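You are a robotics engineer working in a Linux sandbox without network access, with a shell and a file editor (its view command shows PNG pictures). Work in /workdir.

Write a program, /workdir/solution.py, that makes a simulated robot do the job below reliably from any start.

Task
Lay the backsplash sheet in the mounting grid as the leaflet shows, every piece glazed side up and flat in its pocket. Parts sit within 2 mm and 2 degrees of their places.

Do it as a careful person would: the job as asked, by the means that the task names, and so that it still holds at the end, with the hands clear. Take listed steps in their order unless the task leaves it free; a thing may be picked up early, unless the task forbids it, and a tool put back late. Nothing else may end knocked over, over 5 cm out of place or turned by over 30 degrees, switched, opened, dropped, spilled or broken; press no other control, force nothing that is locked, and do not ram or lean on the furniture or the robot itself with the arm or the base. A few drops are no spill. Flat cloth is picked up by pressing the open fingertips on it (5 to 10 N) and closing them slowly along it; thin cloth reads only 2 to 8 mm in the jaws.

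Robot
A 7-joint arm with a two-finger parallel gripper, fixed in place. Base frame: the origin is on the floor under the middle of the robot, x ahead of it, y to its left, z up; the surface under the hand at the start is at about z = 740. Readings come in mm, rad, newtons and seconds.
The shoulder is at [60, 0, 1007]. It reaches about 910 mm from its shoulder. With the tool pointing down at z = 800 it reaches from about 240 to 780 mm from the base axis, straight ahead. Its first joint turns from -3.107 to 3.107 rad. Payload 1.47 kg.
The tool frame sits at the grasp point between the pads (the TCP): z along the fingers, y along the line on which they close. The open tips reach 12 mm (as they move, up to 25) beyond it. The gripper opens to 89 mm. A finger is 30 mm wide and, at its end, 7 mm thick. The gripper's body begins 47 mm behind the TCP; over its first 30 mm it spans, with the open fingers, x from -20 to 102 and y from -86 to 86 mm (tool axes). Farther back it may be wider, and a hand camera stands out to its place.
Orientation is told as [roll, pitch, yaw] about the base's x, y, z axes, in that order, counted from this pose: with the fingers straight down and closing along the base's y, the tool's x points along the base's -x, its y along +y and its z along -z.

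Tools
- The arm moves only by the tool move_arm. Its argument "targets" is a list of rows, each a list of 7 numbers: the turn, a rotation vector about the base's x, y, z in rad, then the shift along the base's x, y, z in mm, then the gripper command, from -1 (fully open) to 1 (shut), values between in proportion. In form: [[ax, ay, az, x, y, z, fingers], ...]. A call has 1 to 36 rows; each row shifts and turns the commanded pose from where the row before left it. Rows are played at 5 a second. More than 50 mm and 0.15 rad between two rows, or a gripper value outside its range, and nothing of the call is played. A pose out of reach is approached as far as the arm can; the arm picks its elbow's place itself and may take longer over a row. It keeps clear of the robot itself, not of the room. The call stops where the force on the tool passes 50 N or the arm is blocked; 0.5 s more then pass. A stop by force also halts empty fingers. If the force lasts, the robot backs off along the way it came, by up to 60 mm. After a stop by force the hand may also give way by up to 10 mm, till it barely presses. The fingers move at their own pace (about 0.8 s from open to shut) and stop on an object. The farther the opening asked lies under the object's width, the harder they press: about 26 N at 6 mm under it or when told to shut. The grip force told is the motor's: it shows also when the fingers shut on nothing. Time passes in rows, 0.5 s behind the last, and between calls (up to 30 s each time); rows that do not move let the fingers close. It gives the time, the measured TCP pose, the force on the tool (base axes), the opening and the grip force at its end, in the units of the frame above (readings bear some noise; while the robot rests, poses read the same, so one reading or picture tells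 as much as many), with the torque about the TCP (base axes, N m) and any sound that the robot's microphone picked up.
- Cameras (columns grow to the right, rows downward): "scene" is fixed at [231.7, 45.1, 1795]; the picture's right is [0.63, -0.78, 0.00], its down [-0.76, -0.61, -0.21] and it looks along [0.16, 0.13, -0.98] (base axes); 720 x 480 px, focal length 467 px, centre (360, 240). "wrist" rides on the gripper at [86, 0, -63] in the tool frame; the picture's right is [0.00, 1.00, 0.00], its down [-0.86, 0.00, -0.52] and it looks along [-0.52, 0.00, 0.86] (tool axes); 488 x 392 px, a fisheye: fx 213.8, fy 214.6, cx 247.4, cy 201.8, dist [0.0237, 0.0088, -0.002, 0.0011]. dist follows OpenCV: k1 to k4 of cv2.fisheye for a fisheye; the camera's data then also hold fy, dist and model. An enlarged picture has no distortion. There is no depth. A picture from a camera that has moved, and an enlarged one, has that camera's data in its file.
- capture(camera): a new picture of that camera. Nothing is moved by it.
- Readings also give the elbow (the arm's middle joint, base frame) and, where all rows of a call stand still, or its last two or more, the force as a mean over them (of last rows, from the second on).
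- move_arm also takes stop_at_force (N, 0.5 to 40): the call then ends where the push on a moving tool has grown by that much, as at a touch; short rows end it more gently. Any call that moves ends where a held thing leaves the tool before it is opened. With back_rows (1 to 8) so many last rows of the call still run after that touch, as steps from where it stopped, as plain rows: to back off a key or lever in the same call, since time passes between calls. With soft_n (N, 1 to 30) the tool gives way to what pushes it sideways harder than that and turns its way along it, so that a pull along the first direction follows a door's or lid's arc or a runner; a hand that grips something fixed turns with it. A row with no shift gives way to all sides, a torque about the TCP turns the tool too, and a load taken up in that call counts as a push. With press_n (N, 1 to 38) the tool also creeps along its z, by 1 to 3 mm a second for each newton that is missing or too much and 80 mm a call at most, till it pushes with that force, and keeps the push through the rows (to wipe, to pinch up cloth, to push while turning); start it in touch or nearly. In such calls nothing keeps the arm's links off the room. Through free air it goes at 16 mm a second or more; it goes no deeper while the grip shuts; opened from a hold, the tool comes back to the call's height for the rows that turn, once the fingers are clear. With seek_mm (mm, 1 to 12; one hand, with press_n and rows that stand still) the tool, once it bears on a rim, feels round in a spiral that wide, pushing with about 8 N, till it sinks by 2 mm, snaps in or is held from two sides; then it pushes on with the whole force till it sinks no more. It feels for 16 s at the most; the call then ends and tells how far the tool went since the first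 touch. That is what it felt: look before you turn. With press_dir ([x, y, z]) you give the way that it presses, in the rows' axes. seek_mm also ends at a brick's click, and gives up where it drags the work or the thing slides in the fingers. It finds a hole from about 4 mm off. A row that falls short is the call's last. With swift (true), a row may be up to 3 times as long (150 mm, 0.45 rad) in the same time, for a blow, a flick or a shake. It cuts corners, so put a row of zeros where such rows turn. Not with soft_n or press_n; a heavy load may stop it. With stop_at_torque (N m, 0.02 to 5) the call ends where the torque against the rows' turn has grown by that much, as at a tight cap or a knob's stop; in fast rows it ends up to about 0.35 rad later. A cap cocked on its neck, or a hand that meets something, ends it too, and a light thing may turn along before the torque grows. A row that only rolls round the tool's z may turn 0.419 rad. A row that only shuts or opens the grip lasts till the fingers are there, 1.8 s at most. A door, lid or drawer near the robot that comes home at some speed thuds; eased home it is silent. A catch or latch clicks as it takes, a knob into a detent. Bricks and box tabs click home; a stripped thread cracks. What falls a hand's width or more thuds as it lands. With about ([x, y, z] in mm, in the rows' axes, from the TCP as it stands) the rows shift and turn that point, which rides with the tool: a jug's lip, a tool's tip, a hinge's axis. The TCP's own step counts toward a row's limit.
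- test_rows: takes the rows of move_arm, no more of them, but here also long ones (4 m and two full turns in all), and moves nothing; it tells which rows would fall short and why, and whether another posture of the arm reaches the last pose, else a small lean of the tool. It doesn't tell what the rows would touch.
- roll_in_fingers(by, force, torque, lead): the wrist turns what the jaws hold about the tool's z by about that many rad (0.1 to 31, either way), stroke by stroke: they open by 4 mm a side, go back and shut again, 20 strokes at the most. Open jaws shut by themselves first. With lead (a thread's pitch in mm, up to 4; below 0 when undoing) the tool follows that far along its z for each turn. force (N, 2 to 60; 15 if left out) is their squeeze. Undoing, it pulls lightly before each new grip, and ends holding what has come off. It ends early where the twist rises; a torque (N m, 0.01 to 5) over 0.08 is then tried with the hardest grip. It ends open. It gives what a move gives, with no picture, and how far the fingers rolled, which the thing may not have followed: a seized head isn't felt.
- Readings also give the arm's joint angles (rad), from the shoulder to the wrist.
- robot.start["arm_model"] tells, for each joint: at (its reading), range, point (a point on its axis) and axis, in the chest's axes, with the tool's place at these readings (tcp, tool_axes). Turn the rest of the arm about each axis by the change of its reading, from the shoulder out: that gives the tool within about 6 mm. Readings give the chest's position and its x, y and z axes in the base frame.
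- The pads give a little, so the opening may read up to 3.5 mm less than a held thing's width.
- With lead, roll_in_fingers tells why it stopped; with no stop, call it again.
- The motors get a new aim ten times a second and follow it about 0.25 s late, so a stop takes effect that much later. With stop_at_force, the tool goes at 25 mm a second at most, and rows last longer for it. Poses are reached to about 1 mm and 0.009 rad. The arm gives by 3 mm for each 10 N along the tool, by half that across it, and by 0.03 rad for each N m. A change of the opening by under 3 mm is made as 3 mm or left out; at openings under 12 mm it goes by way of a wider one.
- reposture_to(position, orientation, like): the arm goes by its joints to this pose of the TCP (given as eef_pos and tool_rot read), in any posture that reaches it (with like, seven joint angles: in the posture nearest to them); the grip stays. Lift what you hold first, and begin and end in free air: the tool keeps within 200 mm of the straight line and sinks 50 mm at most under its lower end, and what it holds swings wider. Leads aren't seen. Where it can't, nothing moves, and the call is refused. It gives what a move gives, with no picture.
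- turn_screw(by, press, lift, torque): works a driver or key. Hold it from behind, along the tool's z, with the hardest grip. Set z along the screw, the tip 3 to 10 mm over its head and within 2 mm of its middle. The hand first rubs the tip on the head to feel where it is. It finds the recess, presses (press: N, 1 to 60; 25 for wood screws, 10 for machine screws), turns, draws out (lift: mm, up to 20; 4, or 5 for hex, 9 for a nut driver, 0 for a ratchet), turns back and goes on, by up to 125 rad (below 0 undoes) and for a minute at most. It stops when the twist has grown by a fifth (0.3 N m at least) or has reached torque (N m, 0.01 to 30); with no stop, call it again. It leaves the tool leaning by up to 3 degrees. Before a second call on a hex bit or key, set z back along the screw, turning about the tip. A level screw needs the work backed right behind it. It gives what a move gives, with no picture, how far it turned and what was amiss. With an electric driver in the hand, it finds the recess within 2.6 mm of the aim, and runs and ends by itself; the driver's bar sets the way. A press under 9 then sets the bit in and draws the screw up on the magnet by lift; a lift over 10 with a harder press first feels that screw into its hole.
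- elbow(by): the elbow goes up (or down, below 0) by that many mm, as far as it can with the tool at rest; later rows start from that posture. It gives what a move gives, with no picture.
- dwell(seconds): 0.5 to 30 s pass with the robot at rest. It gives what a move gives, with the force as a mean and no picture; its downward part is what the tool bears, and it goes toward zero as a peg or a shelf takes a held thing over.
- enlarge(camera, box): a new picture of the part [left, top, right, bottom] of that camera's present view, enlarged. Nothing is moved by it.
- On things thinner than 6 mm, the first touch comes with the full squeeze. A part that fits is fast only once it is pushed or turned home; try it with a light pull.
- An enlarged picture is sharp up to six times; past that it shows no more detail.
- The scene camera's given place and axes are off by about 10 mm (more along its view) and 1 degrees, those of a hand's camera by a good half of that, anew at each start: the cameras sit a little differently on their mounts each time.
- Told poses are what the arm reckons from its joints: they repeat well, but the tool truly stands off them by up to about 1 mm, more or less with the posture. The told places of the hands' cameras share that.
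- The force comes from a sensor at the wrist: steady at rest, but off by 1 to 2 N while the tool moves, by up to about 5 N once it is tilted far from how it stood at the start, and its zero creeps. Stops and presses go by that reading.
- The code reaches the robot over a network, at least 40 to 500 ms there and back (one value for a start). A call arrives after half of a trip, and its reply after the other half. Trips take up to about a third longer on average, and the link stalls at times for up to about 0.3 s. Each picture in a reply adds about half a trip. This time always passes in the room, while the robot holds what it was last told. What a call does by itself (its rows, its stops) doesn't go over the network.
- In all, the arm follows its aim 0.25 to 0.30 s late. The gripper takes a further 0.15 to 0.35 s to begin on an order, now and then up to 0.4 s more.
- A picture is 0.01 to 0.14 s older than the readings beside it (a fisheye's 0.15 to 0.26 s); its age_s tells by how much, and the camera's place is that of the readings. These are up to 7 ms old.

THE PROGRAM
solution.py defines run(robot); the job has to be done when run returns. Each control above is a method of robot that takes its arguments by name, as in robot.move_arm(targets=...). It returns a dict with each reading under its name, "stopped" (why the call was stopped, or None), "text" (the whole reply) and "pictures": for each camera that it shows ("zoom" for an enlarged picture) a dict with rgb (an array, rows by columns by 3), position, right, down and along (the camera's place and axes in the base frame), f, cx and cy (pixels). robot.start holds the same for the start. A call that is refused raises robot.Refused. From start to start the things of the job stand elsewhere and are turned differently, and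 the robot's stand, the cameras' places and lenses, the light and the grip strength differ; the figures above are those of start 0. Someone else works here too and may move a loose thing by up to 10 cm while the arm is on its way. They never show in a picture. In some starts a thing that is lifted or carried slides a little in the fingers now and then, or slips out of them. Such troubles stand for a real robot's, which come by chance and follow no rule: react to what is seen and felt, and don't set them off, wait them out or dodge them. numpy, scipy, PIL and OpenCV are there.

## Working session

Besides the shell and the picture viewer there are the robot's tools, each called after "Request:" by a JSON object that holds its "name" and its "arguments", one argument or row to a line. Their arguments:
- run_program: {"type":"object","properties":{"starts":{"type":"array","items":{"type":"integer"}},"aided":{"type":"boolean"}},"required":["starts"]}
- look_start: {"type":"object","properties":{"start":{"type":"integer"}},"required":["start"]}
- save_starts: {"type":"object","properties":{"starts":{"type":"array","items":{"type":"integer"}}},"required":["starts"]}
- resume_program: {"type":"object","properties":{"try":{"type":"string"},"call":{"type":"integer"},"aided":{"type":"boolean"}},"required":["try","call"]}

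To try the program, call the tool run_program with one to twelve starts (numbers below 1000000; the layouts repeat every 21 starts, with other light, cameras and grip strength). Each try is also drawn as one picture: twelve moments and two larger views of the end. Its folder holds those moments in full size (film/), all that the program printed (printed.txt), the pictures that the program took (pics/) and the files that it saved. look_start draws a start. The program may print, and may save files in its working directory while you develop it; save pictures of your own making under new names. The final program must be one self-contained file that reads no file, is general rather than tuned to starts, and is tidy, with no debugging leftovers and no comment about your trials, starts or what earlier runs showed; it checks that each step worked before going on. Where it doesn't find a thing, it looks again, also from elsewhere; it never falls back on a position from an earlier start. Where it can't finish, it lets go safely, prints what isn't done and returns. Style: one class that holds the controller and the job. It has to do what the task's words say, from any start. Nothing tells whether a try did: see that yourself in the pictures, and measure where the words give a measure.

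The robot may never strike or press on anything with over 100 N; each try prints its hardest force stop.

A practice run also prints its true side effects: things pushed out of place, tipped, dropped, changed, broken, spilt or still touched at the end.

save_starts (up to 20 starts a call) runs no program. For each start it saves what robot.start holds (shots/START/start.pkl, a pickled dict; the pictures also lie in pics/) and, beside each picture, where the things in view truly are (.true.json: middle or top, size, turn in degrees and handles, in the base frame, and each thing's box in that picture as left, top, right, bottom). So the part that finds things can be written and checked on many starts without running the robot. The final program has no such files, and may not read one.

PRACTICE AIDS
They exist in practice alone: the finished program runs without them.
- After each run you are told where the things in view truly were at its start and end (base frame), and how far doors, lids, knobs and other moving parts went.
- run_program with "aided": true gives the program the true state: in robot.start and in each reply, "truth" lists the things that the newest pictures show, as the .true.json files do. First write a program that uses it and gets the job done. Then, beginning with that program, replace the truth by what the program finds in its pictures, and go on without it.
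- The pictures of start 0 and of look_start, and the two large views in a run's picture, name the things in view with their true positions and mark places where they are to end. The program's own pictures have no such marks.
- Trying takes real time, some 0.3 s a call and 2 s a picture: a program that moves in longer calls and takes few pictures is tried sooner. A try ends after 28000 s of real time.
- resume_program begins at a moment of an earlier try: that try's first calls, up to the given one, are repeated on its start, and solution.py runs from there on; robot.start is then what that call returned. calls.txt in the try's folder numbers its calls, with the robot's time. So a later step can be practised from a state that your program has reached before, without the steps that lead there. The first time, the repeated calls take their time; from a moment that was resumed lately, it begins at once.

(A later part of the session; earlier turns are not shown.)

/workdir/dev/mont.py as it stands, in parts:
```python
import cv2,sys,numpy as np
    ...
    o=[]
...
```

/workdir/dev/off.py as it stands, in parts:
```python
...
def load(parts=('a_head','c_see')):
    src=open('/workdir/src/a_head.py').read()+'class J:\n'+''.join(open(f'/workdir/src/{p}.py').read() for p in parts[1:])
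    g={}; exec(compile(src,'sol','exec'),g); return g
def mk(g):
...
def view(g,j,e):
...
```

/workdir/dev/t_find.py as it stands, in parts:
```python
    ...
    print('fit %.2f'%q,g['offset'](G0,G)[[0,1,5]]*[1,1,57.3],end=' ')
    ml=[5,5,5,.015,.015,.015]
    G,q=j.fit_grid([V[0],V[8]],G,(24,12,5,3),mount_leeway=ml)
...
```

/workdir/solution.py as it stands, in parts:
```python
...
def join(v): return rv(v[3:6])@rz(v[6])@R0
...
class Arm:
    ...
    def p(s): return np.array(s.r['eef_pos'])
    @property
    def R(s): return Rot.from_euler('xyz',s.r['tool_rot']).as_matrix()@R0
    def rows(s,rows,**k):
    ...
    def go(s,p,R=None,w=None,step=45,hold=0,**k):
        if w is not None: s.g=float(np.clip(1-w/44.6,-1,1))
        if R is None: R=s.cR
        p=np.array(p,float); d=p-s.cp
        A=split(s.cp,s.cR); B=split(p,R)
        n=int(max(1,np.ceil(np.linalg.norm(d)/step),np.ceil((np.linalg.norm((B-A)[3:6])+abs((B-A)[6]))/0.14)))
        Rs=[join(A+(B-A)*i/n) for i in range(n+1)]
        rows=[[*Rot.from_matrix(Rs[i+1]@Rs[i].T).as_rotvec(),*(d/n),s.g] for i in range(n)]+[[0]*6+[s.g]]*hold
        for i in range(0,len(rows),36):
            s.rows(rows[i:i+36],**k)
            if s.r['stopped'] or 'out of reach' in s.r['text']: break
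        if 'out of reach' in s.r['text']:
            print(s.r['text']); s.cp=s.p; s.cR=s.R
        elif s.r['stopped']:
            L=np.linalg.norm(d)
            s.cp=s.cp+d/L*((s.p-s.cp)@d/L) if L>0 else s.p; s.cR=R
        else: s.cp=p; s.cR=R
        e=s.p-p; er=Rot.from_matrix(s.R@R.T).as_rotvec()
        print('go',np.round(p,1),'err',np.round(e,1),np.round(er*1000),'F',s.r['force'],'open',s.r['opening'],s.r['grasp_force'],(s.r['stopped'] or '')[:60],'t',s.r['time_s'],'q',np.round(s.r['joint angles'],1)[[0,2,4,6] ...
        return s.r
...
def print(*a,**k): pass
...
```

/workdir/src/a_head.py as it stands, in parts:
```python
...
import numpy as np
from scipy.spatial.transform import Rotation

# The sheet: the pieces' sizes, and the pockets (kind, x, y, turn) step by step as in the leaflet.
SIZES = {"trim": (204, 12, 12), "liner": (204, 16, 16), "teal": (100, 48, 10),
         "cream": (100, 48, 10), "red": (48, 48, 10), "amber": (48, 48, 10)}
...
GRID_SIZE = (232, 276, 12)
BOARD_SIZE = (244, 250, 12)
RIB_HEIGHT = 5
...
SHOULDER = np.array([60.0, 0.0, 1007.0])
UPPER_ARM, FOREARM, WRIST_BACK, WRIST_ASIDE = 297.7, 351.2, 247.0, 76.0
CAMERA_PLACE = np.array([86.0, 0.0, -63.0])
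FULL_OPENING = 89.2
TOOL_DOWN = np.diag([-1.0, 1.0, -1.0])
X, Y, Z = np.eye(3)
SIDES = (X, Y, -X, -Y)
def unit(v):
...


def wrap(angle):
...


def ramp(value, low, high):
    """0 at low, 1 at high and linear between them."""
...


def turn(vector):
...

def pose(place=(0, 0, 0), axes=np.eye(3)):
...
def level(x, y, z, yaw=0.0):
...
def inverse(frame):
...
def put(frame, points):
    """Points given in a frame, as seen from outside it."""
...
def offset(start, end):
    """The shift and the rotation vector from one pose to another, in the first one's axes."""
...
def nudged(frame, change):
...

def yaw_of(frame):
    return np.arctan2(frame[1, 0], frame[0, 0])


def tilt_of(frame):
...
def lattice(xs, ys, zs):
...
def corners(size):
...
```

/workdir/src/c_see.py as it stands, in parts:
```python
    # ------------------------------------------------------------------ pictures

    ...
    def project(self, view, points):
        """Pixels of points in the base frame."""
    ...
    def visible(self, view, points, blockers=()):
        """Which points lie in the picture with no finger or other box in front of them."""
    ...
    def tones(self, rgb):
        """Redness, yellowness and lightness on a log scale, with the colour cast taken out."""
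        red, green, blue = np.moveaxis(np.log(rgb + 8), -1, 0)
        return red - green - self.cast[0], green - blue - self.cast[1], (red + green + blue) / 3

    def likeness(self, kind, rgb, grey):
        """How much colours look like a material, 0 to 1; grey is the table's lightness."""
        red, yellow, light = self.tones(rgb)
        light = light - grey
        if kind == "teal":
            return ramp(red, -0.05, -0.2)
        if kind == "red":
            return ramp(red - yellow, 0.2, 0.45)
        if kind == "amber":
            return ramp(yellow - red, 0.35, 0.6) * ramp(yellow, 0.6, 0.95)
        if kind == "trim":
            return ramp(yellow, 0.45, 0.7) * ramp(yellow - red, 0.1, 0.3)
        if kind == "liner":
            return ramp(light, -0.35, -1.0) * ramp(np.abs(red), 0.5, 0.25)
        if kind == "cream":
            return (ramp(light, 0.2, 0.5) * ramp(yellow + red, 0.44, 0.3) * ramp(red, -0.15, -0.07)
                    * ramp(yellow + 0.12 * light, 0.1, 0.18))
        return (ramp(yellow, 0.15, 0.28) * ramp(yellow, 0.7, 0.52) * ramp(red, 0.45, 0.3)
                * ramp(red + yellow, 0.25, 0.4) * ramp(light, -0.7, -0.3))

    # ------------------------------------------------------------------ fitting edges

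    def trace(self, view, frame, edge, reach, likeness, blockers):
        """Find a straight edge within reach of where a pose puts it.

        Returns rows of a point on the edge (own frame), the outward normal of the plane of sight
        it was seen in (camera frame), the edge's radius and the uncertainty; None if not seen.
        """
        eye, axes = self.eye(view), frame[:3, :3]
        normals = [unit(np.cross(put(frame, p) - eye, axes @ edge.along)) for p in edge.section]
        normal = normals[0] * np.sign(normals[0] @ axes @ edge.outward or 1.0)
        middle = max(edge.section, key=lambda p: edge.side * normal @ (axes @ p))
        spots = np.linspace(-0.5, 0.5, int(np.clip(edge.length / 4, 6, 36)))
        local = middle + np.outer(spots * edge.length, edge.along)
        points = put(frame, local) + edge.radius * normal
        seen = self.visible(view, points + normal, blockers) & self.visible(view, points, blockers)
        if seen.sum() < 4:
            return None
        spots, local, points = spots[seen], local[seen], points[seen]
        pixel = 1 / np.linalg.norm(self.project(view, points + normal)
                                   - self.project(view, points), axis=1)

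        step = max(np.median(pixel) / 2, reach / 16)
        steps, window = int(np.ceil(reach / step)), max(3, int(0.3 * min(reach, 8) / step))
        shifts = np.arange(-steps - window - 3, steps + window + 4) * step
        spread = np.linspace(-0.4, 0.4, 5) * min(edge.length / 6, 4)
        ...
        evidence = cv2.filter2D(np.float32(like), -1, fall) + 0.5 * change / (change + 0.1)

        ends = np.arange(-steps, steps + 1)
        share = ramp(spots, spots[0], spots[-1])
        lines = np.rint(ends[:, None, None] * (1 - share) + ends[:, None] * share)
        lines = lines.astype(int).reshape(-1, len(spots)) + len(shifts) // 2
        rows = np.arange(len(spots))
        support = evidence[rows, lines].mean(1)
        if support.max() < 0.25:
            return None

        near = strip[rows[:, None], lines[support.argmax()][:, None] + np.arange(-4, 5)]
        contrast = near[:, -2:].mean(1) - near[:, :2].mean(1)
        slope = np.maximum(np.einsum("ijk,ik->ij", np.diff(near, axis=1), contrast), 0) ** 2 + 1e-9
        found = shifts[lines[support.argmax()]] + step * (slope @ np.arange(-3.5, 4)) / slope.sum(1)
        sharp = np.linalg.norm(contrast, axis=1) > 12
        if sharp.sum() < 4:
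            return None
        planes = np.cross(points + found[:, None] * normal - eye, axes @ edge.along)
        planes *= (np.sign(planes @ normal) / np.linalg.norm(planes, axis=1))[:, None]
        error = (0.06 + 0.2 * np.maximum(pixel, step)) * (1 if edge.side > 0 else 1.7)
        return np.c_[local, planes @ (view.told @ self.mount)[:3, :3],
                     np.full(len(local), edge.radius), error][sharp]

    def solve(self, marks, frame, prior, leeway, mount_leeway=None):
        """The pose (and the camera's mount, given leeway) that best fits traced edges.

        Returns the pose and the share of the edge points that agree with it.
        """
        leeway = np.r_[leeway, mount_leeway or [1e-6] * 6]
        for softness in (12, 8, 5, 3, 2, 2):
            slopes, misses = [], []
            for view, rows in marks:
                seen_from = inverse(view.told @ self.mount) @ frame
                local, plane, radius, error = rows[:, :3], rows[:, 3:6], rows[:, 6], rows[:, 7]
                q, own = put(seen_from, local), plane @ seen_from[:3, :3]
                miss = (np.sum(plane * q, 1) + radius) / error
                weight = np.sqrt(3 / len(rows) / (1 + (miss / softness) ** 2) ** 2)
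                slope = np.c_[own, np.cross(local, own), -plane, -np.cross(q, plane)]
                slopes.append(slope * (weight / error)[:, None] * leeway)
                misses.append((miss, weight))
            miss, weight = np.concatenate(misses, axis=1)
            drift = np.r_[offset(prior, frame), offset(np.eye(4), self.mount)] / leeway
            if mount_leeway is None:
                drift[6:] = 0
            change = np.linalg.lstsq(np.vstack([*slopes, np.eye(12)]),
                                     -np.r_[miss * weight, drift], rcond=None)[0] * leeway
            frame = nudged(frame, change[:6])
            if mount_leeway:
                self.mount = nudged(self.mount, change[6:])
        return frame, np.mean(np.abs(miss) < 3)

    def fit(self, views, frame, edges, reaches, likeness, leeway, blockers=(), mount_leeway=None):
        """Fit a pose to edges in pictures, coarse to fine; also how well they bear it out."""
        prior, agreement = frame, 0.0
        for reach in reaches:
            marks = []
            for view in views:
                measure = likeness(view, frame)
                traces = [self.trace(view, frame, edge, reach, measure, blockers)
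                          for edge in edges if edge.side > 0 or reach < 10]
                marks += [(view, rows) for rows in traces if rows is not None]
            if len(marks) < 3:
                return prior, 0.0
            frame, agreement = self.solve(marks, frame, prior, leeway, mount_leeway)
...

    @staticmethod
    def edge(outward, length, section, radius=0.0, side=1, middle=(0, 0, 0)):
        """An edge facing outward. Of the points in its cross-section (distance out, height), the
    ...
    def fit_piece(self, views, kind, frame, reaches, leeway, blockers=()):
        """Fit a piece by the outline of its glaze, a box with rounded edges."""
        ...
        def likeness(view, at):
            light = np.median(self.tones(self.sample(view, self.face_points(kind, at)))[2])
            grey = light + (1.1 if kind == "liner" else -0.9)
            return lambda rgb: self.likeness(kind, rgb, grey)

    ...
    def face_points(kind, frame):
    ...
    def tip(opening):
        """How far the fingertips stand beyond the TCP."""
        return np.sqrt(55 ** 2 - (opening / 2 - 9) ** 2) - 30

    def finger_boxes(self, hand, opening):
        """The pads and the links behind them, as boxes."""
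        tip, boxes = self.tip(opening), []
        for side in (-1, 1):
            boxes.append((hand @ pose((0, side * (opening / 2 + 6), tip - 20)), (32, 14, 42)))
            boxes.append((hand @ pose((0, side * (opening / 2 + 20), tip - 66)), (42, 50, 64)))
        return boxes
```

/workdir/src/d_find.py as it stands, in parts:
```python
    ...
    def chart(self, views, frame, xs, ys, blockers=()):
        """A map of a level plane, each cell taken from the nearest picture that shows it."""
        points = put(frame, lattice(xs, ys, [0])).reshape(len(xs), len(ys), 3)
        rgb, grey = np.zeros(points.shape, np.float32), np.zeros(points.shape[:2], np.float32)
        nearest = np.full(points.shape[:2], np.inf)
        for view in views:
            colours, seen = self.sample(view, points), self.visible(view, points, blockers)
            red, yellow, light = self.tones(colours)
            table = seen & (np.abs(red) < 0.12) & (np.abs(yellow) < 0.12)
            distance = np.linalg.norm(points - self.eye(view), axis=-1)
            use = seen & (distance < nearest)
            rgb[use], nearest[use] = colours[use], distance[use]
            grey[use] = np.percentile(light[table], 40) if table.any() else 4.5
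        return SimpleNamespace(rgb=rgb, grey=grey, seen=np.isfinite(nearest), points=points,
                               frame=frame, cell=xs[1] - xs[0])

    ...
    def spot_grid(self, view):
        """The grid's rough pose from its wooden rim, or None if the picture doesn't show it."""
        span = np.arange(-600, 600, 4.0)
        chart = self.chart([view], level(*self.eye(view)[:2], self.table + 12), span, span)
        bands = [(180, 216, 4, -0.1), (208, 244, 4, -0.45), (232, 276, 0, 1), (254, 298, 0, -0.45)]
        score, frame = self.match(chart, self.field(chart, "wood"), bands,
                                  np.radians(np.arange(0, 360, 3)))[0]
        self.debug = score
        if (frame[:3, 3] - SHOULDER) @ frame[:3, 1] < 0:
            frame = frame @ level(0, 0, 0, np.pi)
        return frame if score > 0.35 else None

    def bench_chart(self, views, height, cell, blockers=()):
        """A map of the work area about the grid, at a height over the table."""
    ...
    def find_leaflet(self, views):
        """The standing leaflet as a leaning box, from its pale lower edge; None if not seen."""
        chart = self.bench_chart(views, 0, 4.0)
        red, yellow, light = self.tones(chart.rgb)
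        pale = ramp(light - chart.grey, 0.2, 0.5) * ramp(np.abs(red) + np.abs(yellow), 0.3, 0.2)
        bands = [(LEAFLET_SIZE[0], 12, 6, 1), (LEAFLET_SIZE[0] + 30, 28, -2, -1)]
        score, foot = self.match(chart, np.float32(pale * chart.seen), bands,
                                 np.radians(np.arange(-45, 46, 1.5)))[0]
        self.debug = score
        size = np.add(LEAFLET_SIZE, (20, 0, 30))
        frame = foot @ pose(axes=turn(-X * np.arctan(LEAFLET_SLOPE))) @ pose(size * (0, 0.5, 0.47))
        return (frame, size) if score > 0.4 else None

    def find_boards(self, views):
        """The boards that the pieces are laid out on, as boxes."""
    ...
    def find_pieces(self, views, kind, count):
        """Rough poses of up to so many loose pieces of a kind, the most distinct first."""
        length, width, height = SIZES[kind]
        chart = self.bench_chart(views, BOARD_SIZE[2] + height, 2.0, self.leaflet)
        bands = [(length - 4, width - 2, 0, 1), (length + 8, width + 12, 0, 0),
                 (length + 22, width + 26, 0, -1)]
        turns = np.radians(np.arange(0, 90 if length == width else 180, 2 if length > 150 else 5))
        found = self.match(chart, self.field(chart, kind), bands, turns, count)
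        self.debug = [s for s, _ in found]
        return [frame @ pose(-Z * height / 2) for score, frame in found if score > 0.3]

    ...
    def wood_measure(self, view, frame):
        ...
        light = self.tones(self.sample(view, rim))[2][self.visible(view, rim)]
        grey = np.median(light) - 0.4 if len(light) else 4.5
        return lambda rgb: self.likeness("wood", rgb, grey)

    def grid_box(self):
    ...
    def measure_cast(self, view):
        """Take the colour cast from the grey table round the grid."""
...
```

```bash
cd /workdir; python3 - <<'EOF'
s=open('src/c_see.py').read()
s=s.replace('''        """Redness, yellowness and lightness on a log scale, with the colour cast taken out."""
        red, green, blue = np.moveaxis(np.log(rgb + 8), -1, 0)''','''        """Redness, yellowness and lightness, freed of the colour cast and of the exposure curve."""
        red, green, blue = np.moveaxis(np.log((rgb + 8) / (300 - rgb)), -1, 0)''')
a=s.index('        if kind == "teal":'); b=s.index('    # ------------------------------------------------------------------ fitting edges')
s=s[:a]+'''        if kind == "teal":
            return ramp(red, -0.14, -0.32)
        if kind == "red":
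            return ramp(red - yellow, 0.3, 0.6)
        if kind == "amber":
            return ramp(yellow, 0.95, 1.3) * ramp(yellow - red, 0.4, 0.7)
        if kind == "trim":
            return ramp(yellow, 0.8, 1.1) * ramp(yellow - red, 0.3, 0.55)
        if kind == "liner":
            return ramp(light, -0.3, -1.1) * ramp(np.abs(red), 0.55, 0.3)
        if kind == "cream":
            tinted = np.maximum(ramp(yellow, 0.15, 0.25), ramp(light, 2.0, 2.5))
            return (tinted * ramp(light, 0.4, 0.8) * ramp(yellow + red, 0.88, 0.68)
                    * ramp(red, -0.3, -0.18))
        return (ramp(yellow, 0.33, 0.52) * ramp(yellow, 1.05, 0.85) * ramp(red, 0.8, 0.6)
                * ramp(red, 0.05, 0.18) * ramp(light, -1.0, -0.5))

'''+s[b:]
s=s.replace('grey = light + (1.1 if kind == "liner" else -0.9)','grey = light + (1.3 if kind == "liner" else -1.7)')
open('src/c_see.py','w').write(s)
s=open('src/d_find.py').read()
s=s.replace("np.median(light) - 0.4 if len(light) else 4.5","np.median(light) - 0.8 if len(light) else -1.0").replace("if table.any() else 4.5","if table.any() else -1.0")
s=s.replace("pale = ramp(light - chart.grey, 0.2, 0.5) * ramp(np.abs(red) + np.abs(yellow), 0.3, 0.2)","pale = ramp(light - chart.grey, 0.3, 0.7) * ramp(red + yellow, 0.7, 0.5)")
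s=s.replace("return frame if score > 0.35 else None","return frame if score > 0.25 else None")
open('src/d_find.py','w').write(s)
EOF
cd dev; sed -i 's/ml=\[5,5,5,/ml=[5,5,8,/' t_find.py; python3 t_find.py
```

```text
3 cast [0.16 0.21] spot 0.37 [5.3  5.56 1.  ] fit 0.47 [ 5.67  6.38 -0.42] q 0.99 grid [ 1.09  1.69 -0.86] mount [-2.96 -0.02 10.75] [ 0.07 -0.    0.47]
   leaflet 0.88 boards [0.68 0.61] teal [1.   0.99 0.97 0.17] cream [0.99 0.99 0.98 0.42] red [1.   0.98 0.41] amber [0.99 0.98 0.25] liner [0.8  0.63] trim [0.95 0.43] 6.4s
4 cast [0.14 0.17] spot 0.34 [-9.39  5.94  0.  ] fit 0.57 [-9.91  2.38 -0.24] q 0.97 grid [-1.23  0.77 -0.32] mount [ 3.03 -1.31 13.98] [ 0.05 -0.05  0.08]
   leaflet 0.87 boards [0.66 0.55] teal [1.   1.   0.64 0.17] cream [0.99 0.99 0.99 0.46] red [0.99 0.96 0.13] amber [0.98 0.91 0.23] liner [0.78 0.6 ] trim [0.95 0.44] 6.5s
5 cast [0.13 0.17] spot 0.45 [2.67 1.39 1.  ] fit 0.64 [4.21 1.82 0.14] q 0.95 grid [-0.28 -1.07  0.36] mount [-0.82  2.38  5.4 ] [ 0.58 -0.2  -0.28]
   leaflet 0.90 boards [0.66 0.58] teal [1.   0.99 0.99 0.16] cream [1.   0.99 0.97 0.43] red [0.96 0.93 0.32] amber [0.98 0.89 0.32] liner [0.89 0.54] trim [1.   0.45] 6.4s
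8 cast [0.16 0.17] spot 0.50 [-4.24 -8.77 -0.  ] fit 0.97 [ -3.38 -11.58  -0.45] q 0.98 grid [ 0.46 -0.67 -0.28] mount [ 2.8  -1.76 -0.97] [ 0.35  0.49 -0.03]
   leaflet 0.92 boards [0.65 0.6 ] teal [1.   1.   0.88 0.17] cream [0.98 0.97 0.96 0.39] red [1.   0.96 0.24] amber [0.99 0.96 0.28] liner [0.69 0.52] trim [0.99 0.45] 6.3s
9 cast [0.06 0.06] spot 0.60 [-0.07  9.4  -0.  ] fit 0.87 [-1.97  8.6  -0.03] q 0.99 grid [ 0.21 -0.44  0.15] mount [2.76 2.96 0.51] [-0.03  0.35 -0.21]
   leaflet 0.87 boards [0.66 0.64] teal [1.   0.99 0.92 0.17] cream [0.95 0.95 0.94 0.51] red [1.   1.   0.12] amber [0.99 0.99 0.27] liner [0.79 0.42] trim [0.99 0.46] 6.3s
12 cast [0.05 0.1 ] spot 0.52 [-0.63 -5.78  1.  ] fit 0.75 [ 0.06 -5.78  0.3 ] q 0.98 grid [-0.25  1.51 -0.08] mount [ 0.27 -7.67  2.41] [0.16 0.01 0.34]
   leaflet 0.92 boards [0.65 0.6 ] teal [1.   1.   0.99 0.18] cream [0.99 0.98 0.71 0.45] red [1.  1.  0.2] amber [0.99 0.92 0.3 ] liner [0.87 0.42] trim [0.97 0.45] 6.7s
16 cast [0.2  0.15] spot 0.66 [-7.42 -1.34 -0.  ] fit 0.50 [-5.39 -1.73 -0.6 ] q 0.97 grid [-1.34 -0.64 -0.42] mount [-0.91 -1.71 -5.35] [-0.7   0.4  -0.01]
   leaflet 0.84 boards [0.62 0.57] teal [1.   0.83 0.77 0.18] cream [1.   0.98 0.87 0.36] red [1.   1.   0.25] amber [0.98 0.97 0.26] liner [0.78 0.5 ] trim [0.96 0.45] 6.8s
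17 cast [0.07 0.14] spot 0.52 [ 4.53  5.66 -0.  ] fit 0.73 [ 3.97  2.45 -0.05] q 0.96 grid [ 1.46 -0.42  0.53] mount [-1.8  -2.9   5.52] [-0.35  0.18 -0.52]
   leaflet 0.85 boards [0.66 0.57] teal [1.   1.   1.   0.18] cream [0.96 0.94 0.89 0.59] red [1.   0.98 0.16] amber [0.99 0.89 0.28] liner [0.88 0.42] trim [0.96 0.45] 6.3s
19 cast [-0.    0.11] spot 0.39 [227.67  19.25  -2.  ] fit 0.00 [227.67  19.25  -2.  ] q 0.55 grid [224.06  10.79  -0.09] mount [ 0.78  8.99 -3.93] [ 0.15  1.01 -0.17]
   leaflet 0.87 boards [0.45 0.27] teal [1.   0.99 0.17 0.15] cream [1.   0.98 0.51 0.44] red [1.   1.   0.05] amber [1.   0.31 0.29] liner [0.89 0.41] trim [0.99 0.47] 6.3s
```

View /workdir/tmp/m.png

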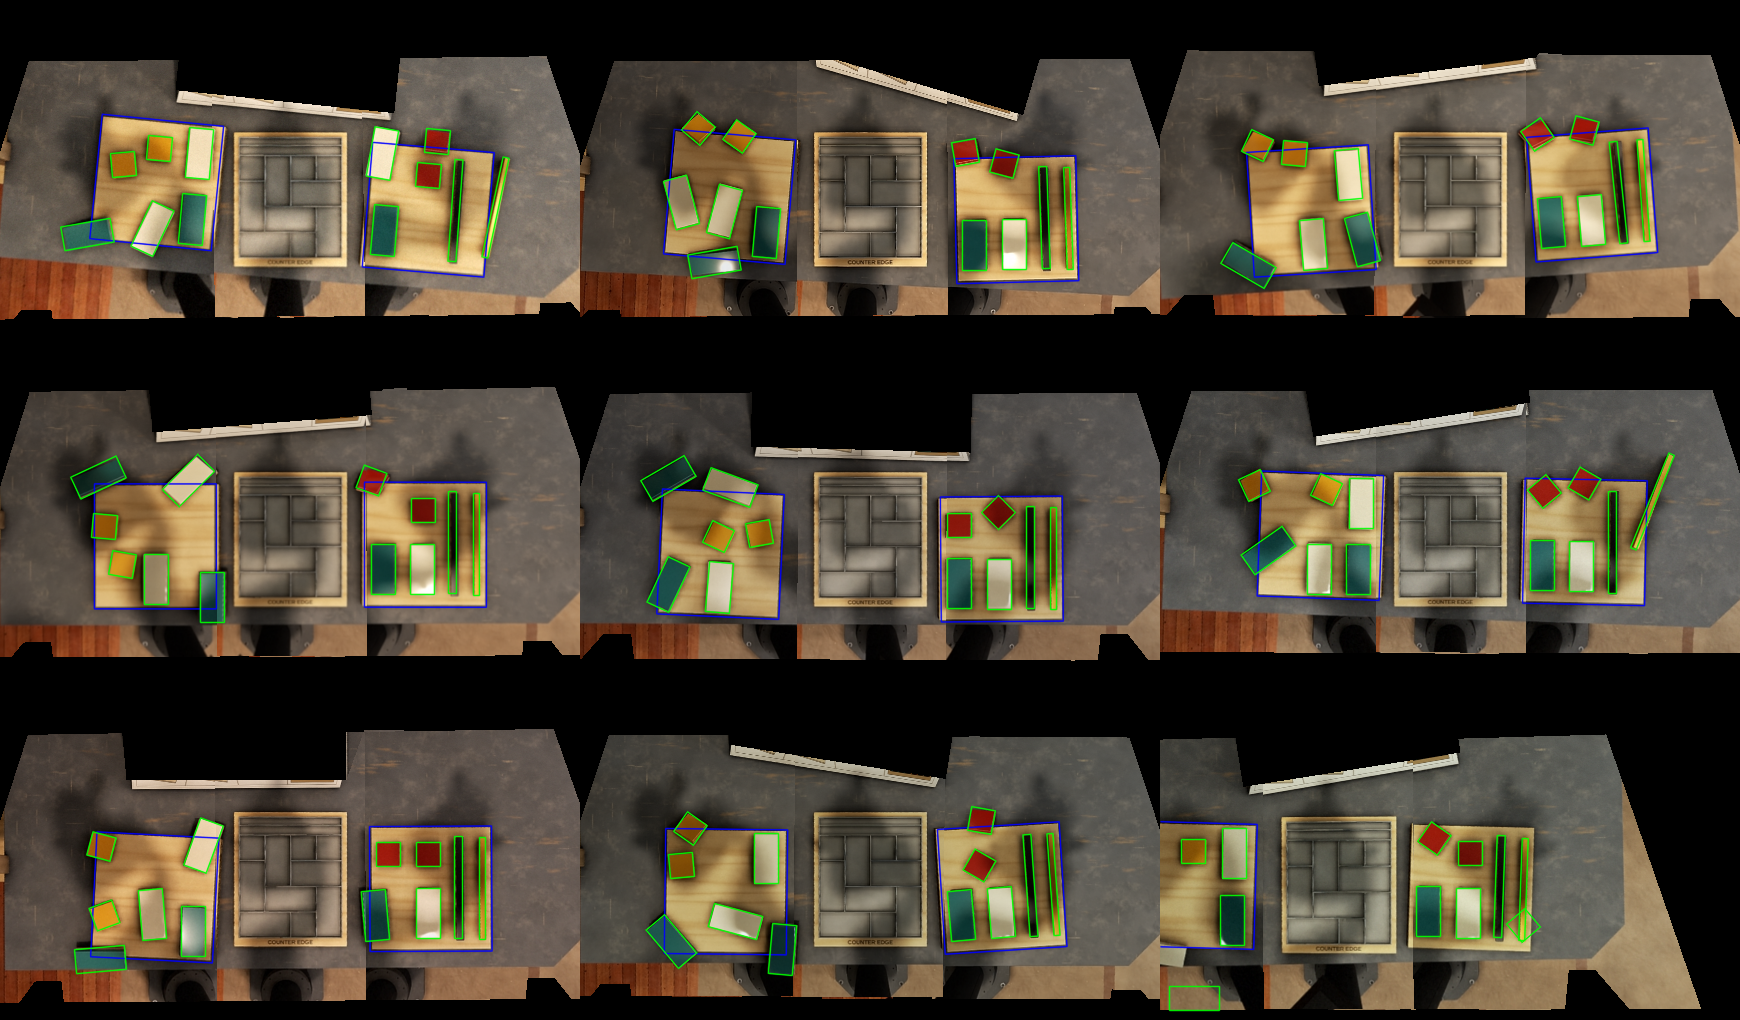

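```bash
cd /workdir/dev; cat > t_fit.py <<'EOF'
from off import *
import time
g=load(('a_head','c_see','d_find')); np.set_printoptions(precision=1,suppress=True,linewidth=150)
N={'teal':3,'cream':3,'red':2,'amber':2,'liner':1,'trim':1}
E=[]
for s in (3,4,5,8,9,12,16,17,19):
    L=pickle.load(open(f'/workdir/runs/010_start{s}/log.pkl','rb')); j=mk(g); j.table=740; j.cast=np.array([.06,.08])
    V=[view(g,j,e) for e in L]; j.grid,j.mount=pickle.load(open(f'/workdir/tmp/cal{s}.pkl','rb'))
    j.measure_cast(V[0]); vs=[V[2],V[4],V[6]]
    j.leaflet=[j.find_leaflet(vs)]
    T=[t for e in L for t in e['truth']]
    for k,n in N.items():
        for F in j.find_pieces(vs,k,n):
            t=min([t for t in T if t['size'][0]==g['SIZES'][k][0]],key=lambda t:np.linalg.norm(t['centre']-F[:3,3]))
            use=[v for v in vs+[V[3]] if j.visible(v,j.face_points(k,F)).all()]
            if V[4] in use and V[3] in use: use.remove(V[3])
            F1,q=j.fit_piece(use,k,F,(9,5,3,2),(8,8,8,.3 if g['SIZES'][k][0]<150 else .05,.3,.2))
            e=F1[:3,3]-t['centre']; dt=np.degrees(g['tilt_of'](F1))-t['tilt']; E.append((*e,dt,q))
            if np.abs(e).max()>2.5 or abs(dt)>4 or q<.7: print(s,k,len(use),'q %.2f'%q,e,'tilt',t['tilt'],'%.1f'%dt)
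E=np.array(E); print(np.median(E,0),np.percentile(abs(E),[50,90],axis=0))
EOF
sed -i 's/if V\[4\] in use and V\[3\] in use: use.remove(V\[3\])/if any(v is V[4] for v in use): use=[v for v in use if v is not V[3]]/' t_fit.py; python3 t_fit.py
```

```text
3 teal 2 q 0.78 [ 0.6 -2.2  0.7] tilt 0 8.5
3 cream 2 q 0.74 [ 0.6 -2.7  1.9] tilt 0 2.0
3 red 2 q 0.89 [ 0.3 -1.9  2.4] tilt 0 9.7
3 red 2 q 0.95 [-0.2 -2.   3.1] tilt 19 0.4
3 amber 2 q 0.81 [ 3.4 -1.5 -2.4] tilt 0 9.4
3 amber 2 q 0.84 [ 2.7 -1.  -0.8] tilt 0 5.2
3 liner 2 q 0.86 [ 0.3 -1.9 -1.8] tilt 0 4.7
3 trim 2 q 0.84 [ 0.  -2.9 -0.6] tilt 20 -14.0
4 teal 2 q 0.78 [0.  1.4 1.6] tilt 0 8.7
4 teal 2 q 0.59 [-2.   1.8 -0.3] tilt 0 0.6
4 teal 2 q 0.62 [-1.8  1.6 -1.5] tilt 16 -0.5
4 cream 2 q 0.86 [0.3 1.2 3. ] tilt 0 7.3
4 cream 2 q 0.90 [-1.7  1.4  1.3] tilt 0 6.1
4 red 2 q 0.82 [1.3 2.1 0.3] tilt 0 4.4
4 amber 2 q 0.80 [ 0.8  1.5 -1.8] tilt 0 5.4
4 liner 2 q 0.90 [ 0.4  1.2 -0.3] tilt 0 4.6
4 trim 2 q 0.79 [-0.2  0.7  0.6] tilt 0 4.2
5 teal 2 q 0.82 [-0.9 -0.8  0.4] tilt 0 8.5
5 cream 2 q 0.98 [-1.1 -0.7  1.8] tilt 0 7.0
5 cream 2 q 0.96 [-0.5 -0.9  2.6] tilt 0 3.7
5 amber 2 q 0.90 [-0.8 -0.3  2.6] tilt 0 6.1
5 liner 2 q 0.83 [-0.5 -0.5 -2.7] tilt 0 5.4
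5 trim 2 q 0.81 [-0.5 -0.4 -1.1] tilt 0 5.0
8 teal 2 q 0.72 [ 0.8 -0.2  0.3] tilt 0 8.5
8 cream 2 q 0.92 [ 0.2 -1.   2.7] tilt 0 6.3
8 red 2 q 0.76 [-0.2 -1.   2.4] tilt 0 7.9
8 red 2 q 0.69 [ 0.1 -0.5  0.6] tilt 23 -1.2
8 amber 2 q 0.85 [-0.3  0.1  1.9] tilt 0 6.1
8 amber 2 q 0.72 [-1.   0.3 -0.1] tilt 0 9.7
8 trim 2 q 0.83 [ 0.4 -1.6 -0.4] tilt 0 5.4
9 teal 2 q 0.70 [-0.2 -0.9  1.3] tilt 0 4.2
9 cream 2 q 0.86 [ 0.4 -1.6  2.6] tilt 0 7.1
9 red 2 q 0.95 [ 1.1 -0.8  1.6] tilt 0 9.3
9 red 2 q 0.62 [ 0.1 -1.1  2.8] tilt 0 8.7
9 amber 2 q 0.89 [-0.2 -0.5 -0.6] tilt 0 4.7
9 amber 2 q 0.82 [-0.1 -0.2  1.2] tilt 0 5.7
9 liner 2 q 0.64 [-1.9 -1.8  9.1] tilt 0 7.9
9 trim 2 q 0.93 [ 0.2 -2.1  0.5] tilt 0 5.0
12 teal 2 q 0.80 [ 1.4 -0.3  1. ] tilt 0 9.4
12 cream 2 q 0.96 [0.7 0.4 2.6] tilt 0 7.2
12 trim 1 q 0.69 [ 2.4 -2.5 -2.2] tilt 13 -8.9
16 teal 2 q 0.70 [-1.1 -0.3  1.2] tilt 0 2.7
16 cream 2 q 0.94 [-1.5 -0.6  3. ] tilt 0 7.5
16 red 2 q 0.90 [-0.8 -0.3  2.2] tilt 0 9.0
16 amber 2 q 0.88 [-1.   0.5  2. ] tilt 0 6.6
16 trim 2 q 0.80 [-0.6 -0.8  0.1] tilt 0 5.3
17 teal 2 q 0.68 [ 2.3 -2.4  1.7] tilt 0 2.3
17 teal 2 q 0.76 [-1.  -3.8 -2.5] tilt 0 2.7
17 teal 2 q 0.63 [ 1.1 -3.2  1.6] tilt 0 8.9
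17 cream 2 q 0.64 [ 0.8 -1.1  1.2] tilt 0 1.1
17 cream 2 q 0.50 [ 1.2 -2.8  2.2] tilt 0 3.4
17 cream 2 q 0.73 [ 2.9 -0.4  3.1] tilt 0 7.4
17 red 2 q 0.72 [-0.9 -2.   0.3] tilt 0 8.6
17 red 2 q 0.59 [-0.3 -0.7  1.8] tilt 18 -8.6
17 amber 2 q 0.66 [-0.6 -1.  -1.5] tilt 0 4.1
17 amber 2 q 0.65 [-1.4 -3.4  4.7] tilt 22 0.1
17 liner 2 q 0.92 [ 3.9  0.9 -0.5] tilt 0 0.6
17 trim 2 q 0.88 [ 1.5 -2.9  0.2] tilt 0 6.0
19 teal 2 q 0.67 [ 1.  -0.1  0.6] tilt 0 9.1
19 teal 2 q 0.63 [-0.8  0.4  0.3] tilt 0 1.5
19 cream 2 q 0.84 [1.8 1.2 2.2] tilt 0 7.2
19 cream 2 q 0.67 [-0.6  1.2  1.1] tilt 0 1.4
19 red 2 q 0.78 [0.2 2.  2.7] tilt 0 8.0
19 trim 2 q 0.97 [ 1.2 -0.6 -0.9] tilt 0 8.7
[ 0.1 -0.4  0.9  3.2  0.8] [[0.8 0.9 1.3 3.6 0.8]
 [1.9 2.1 2.6 8.7 1. ]]
```

```bash
cd /workdir; python3 - <<'EOF'
s=open('src/a_head.py').read()
s=s.replace("from scipy.spatial.transform import Rotation\n","from scipy.optimize import linprog\nfrom scipy.spatial.transform import Rotation\n")
s=s.replace("""CAMERA_PLACE = np.array([86.0, 0.0, -63.0])
""","")
s=s.replace("""TOOL_DOWN = np.diag""","""GRIP_DEPTH = {"trim": 5.5, "liner": 6.0}     # tiles: TILE_GRIP, so the fingers clear their neighbours
TILE_GRIP = 4.0
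JAW_PLAY = 10.0                       # how much wider than a piece the jaws open
TABLE_HEIGHT = 740.0                  # until it has been felt
TOOL_DOWN = np.diag""")
s=s.replace('''def yaw_of(frame):''','''def moved(frame, shift):
    return pose(shift) @ frame


def bearing(point):
    """The direction from the shoulder to a point, seen from above."""
    return np.arctan2(point[1] - SHOULDER[1], point[0] - SHOULDER[0])


def heading(angle):
    return np.array([np.cos(angle), np.sin(angle), 0.0])


def yaw_of(frame):''')
open('src/a_head.py','w').write(s)

s=open('src/c_see.py').read()
# agreement per direction, counting edges that should show but don't
s=s.replace('''        Returns rows of a point on the edge (own frame), the outward normal of the plane of sight
        it was seen in (camera frame), the edge's radius and the uncertainty; None if not seen.
        """''','''        Returns how many of its points should show and, for each that does, a row of the point (own
        frame), its plane of sight's outward normal (camera frame), the radius and the uncertainty.
        """
        nothing = np.zeros((0, 8))''')
s=s.replace('''        if seen.sum() < 4:
            return None''','''        if seen.sum() < 4:
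            return 0, nothing''')
s=s.replace('''        if support.max() < 0.25:
            return None''','''        if support.max() < 0.25:
            return len(spots), nothing''')
s=s.replace('''        sharp = np.linalg.norm(contrast, axis=1) > 12
        if sharp.sum() < 4:
            return None
''','''        sharp = np.linalg.norm(contrast, axis=1) > 10
''')
s=s.replace('''        return np.c_[local, planes @ (view.told @ self.mount)[:3, :3],
                     np.full(len(local), edge.radius), error][sharp]''','''        return len(spots), np.c_[local, planes @ (view.told @ self.mount)[:3, :3],
                                 np.full(len(local), edge.radius), error][sharp]''')
a=s.index("    def solve("); b=s.index("    @staticmethod\n    def edge(")
s=s[:a]+'''    def solve(self, marks, frame, prior, leeway, mount_leeway=None):
        """The pose (and the camera's mount, given leeway) that best fits traced edges.

        Also returns, for each edge, how many of its points agree with that pose.
        """
        leeway = np.r_[leeway, mount_leeway or [1e-6] * 6]
        for softness in (12, 8, 5, 3, 2, 2):
            slopes, misses, agreeing = [], [], []
            for view, rows in marks:
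                seen_from = inverse(view.told @ self.mount) @ frame
                local, plane, radius, error = rows[:, :3], rows[:, 3:6], rows[:, 6], rows[:, 7]
                q, own = put(seen_from, local), plane @ seen_from[:3, :3]
                miss = (np.sum(plane * q, 1) + radius) / error
                weight = np.sqrt(3 / max(len(rows), 6)) / (1 + (miss / softness) ** 2)
                slope = np.c_[own, np.cross(local, own), -plane, -np.cross(q, plane)]
                slopes.append(slope * (weight / error)[:, None] * leeway)
                misses.append(miss * weight)
                agreeing.append(np.sum(np.abs(miss) < 3.5))
            drift = np.r_[offset(prior, frame), offset(np.eye(4), self.mount)] / leeway
            if mount_leeway is None:
                drift[6:] = 0
            change = np.linalg.lstsq(np.vstack([*slopes, np.eye(12)]),
                                     -np.concatenate([*misses, drift]), rcond=None)[0] * leeway
            frame = nudged(frame, change[:6])
            if mount_leeway:
                self.mount = nudged(self.mount, change[6:])
        return frame, np.array(agreeing)

    def fit(self, views, frame, edges, reaches, likeness, leeway, blockers=(), mount_leeway=None):
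        """Fit a pose to edges in pictures, coarse to fine.

        Also returns the share of edge points that bear it out, along x or y, whichever is less.
        """
        prior = frame
        for reach in reaches:
            marks, expected, lengthwise = [], [], []
            for view in views:
                measure = likeness(view, frame)
                for edge in edges:
                    if edge.side > 0 or reach < 10:
                        count, rows = self.trace(view, frame, edge, reach, measure, blockers)
                        marks.append((view, rows))
                        expected.append(count)
                        lengthwise.append(edge.along[0] != 0)
            frame, agreeing = self.solve(marks, frame, prior, leeway, mount_leeway)
        self.marks = marks
        shares = [agreeing[group].sum() / max(np.sum(np.array(expected)[group]), 1)
                  for group in (np.array(lengthwise), ~np.array(lengthwise))]
        return frame, min(shares)

'''+s[b:]
a=s.index("    @staticmethod\n    def tip(")
s=s[:a]
open('src/c_see.py','w').write(s)
EOF
cat > src/b_arm.py <<'EOF'
class SheetLayer:
    """Finds the grid and the pieces, and lays the pieces one by one."""

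    def __init__(self, robot):
        self.robot = robot
        self.reading = robot.start
        self.aim = self.hand                        # the commanded pose
        self.jaws = self.reading["opening"]         # the commanded opening
        self.mount = np.eye(4)                      # the camera's true pose in its told one
        self.cast = np.array([0.1, 0.13])           # the tones of a grey thing
        self.table = TABLE_HEIGHT
        self.first_view = self.view_of(robot.start["pictures"]["wrist"])
        self.camera = inverse(self.hand) @ self.first_view.told
        self.grid = None
        self.leaflet, self.boards, self.loose = [], [], []
        self.held = None
        self.pockets = [SimpleNamespace(kind=kind, place=level(x, y, SIZES[kind][2] / 2, angle),
                                        step=number, filled=False)
                        for number, step in enumerate(STEPS) for kind, x, y, angle in step]

    # ------------------------------------------------------------------ the hand's shape

    @property
    def hand(self):
        """The measured pose of the tool."""
        axes = Rotation.from_euler("xyz", self.reading["tool_rot"]).as_matrix()
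        return pose(self.reading["eef_pos"], axes @ TOOL_DOWN)

    @staticmethod
    def tip(opening):
        """How far the fingertips stand beyond the TCP."""
        return np.sqrt(55 ** 2 - (opening / 2 - 9) ** 2) - 30

    def finger_boxes(self, hand, opening):
        """The pads and the links behind them, as boxes."""
        tip, boxes = self.tip(opening), []
        for side in (-1, 1):
            boxes.append((hand @ pose((0, side * (opening / 2 + 6), tip - 20)), (32, 14, 42)))
            boxes.append((hand @ pose((0, side * (opening / 2 + 20), tip - 66)), (42, 50, 64)))
        return boxes

    def finger_points(self, opening):
        """Points on the fingers' ends, in the tool frame."""
        xs, tip, inner = np.linspace(-15, 15, 5), self.tip(opening), opening / 2
        return np.vstack([lattice(xs, (inner + out, -inner - out), [tip - back])
                          for out, back in ((0, 0), (3.5, 0), (7, 0), (10, 10), (14, 25))])

    def hand_points(self, opening):
        """Points on the fingers, their links, the camera and the wrist, in the tool frame."""
        links = opening / 2 + 42
        return np.vstack([self.finger_points(opening),
                          lattice((-20, 20), (-links, links), (-40, -80)),
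                          lattice((70, 106), (-22, 22), (-44, -88)),
                          lattice((-45, 0, 45), (-45, 0, 45), (-80, -150, -240))])

    @staticmethod
    def posed(place, facing, lean=np.zeros(3)):
        """A tool pose, from the direction that the camera stands out in and a lean from upright."""
        return pose(place, turn(lean) @ turn(Z * (facing + np.pi)) @ TOOL_DOWN)

    @staticmethod
    def unposed(hand):
        """Place, facing and lean of a tool pose; the facing stays within the wrist's travel."""
        axis = np.cross(-Z, hand[:3, 2])
        lean = unit(axis) * np.arctan2(np.linalg.norm(axis), -hand[2, 2])
        ahead = bearing(hand[:3, 3])
        return np.r_[hand[:3, 3], ahead + wrap(yaw_of(turn(-lean) @ hand[:3, :3]) - ahead), lean]

    def wrist_centre(self, hand):
        """Where the forearm ends for a tool pose, from the shoulder."""
        out, along = heading(bearing(hand[:3, 3])), hand[:3, 2]
        aside = unit(out - along * (out @ along))
        return hand[:3, 3] - WRIST_BACK * along - WRIST_ASIDE * aside - SHOULDER

    def twist(self, hand):
        """How far the last joint is turned from its middle."""
        return bearing(hand[:3, 3]) - self.unposed(hand)[3]

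    def within_reach(self, hand, spare=4.0):
        return (np.linalg.norm(self.wrist_centre(hand)) < UPPER_ARM + FOREARM - spare
                and np.hypot(*hand[:2, 3]) > 260 and abs(self.twist(hand)) < 2.5)

    def clears_leaflet(self, hand, opening, load=np.zeros((0, 3)), margin=4.0):
        """Whether the hand, and points that it carries, stay off the leaflet."""
        points = put(hand, np.vstack([self.hand_points(opening), load]))
        return all((np.abs(put(inverse(frame), points)) - size / 2).max(1).min() > margin
                   for frame, size in self.leaflet)

    # ------------------------------------------------------------------ moving

    def between(self, start, end, stride=45.0):
        """Poses a row apart that lead from one pose to another."""
        first = self.unposed(start)
        change = self.unposed(end) - first
        angle = abs(change[3]) + np.linalg.norm(change[4:])
        count = int(np.ceil(max(np.linalg.norm(change[:3]) / stride, angle / 0.13, 1e-3)))
        states = first + np.outer(np.arange(1, count + 1) / count, change)
        return [self.posed(state[:3], state[3], state[4:]) for state in states]

    def follow(self, *stations, stride=45.0, rest=1, **options):
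        """Move through poses, pausing at each; returns whether the last one was reached."""
        path = [self.aim]
        for number, station in enumerate(stations, 1):
            path += self.between(path[-1], station, stride)
            path += [station] * (rest if number == len(stations) else 1)
        grip = float(np.clip(1 - 2 * self.jaws / FULL_OPENING, -1, 1))
        for first in range(0, len(path) - 1, 36):
            part = path[first:first + 37]
            rows = [[*Rotation.from_matrix(b[:3, :3] @ a[:3, :3].T).as_rotvec().tolist(),
                     *(b[:3, 3] - a[:3, 3]).tolist(), grip] for a, b in zip(part, part[1:])]
            self.reading = self.robot.move_arm(targets=rows, **options)
            if self.reading["stopped"] or "out of reach" in self.reading["text"]:
                self.aim = self.hand
                return False
            self.aim = self.hand if "press_n" in options else part[-1]
        return True

    def go(self, *stations, **options):
        """Move where nothing should be met."""
        if not self.follow(*stations, **options):
            raise RuntimeError(self.reading["stopped"] or "a pose was out of reach")

    def set_jaws(self, opening):
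        self.jaws = opening
        self.go(self.aim)

    def reposture(self, hand):
        """Go to a pose by the joints, into the posture with the elbow up and straight behind it."""
        wrist, ahead = self.wrist_centre(hand), bearing(hand[:3, 3])
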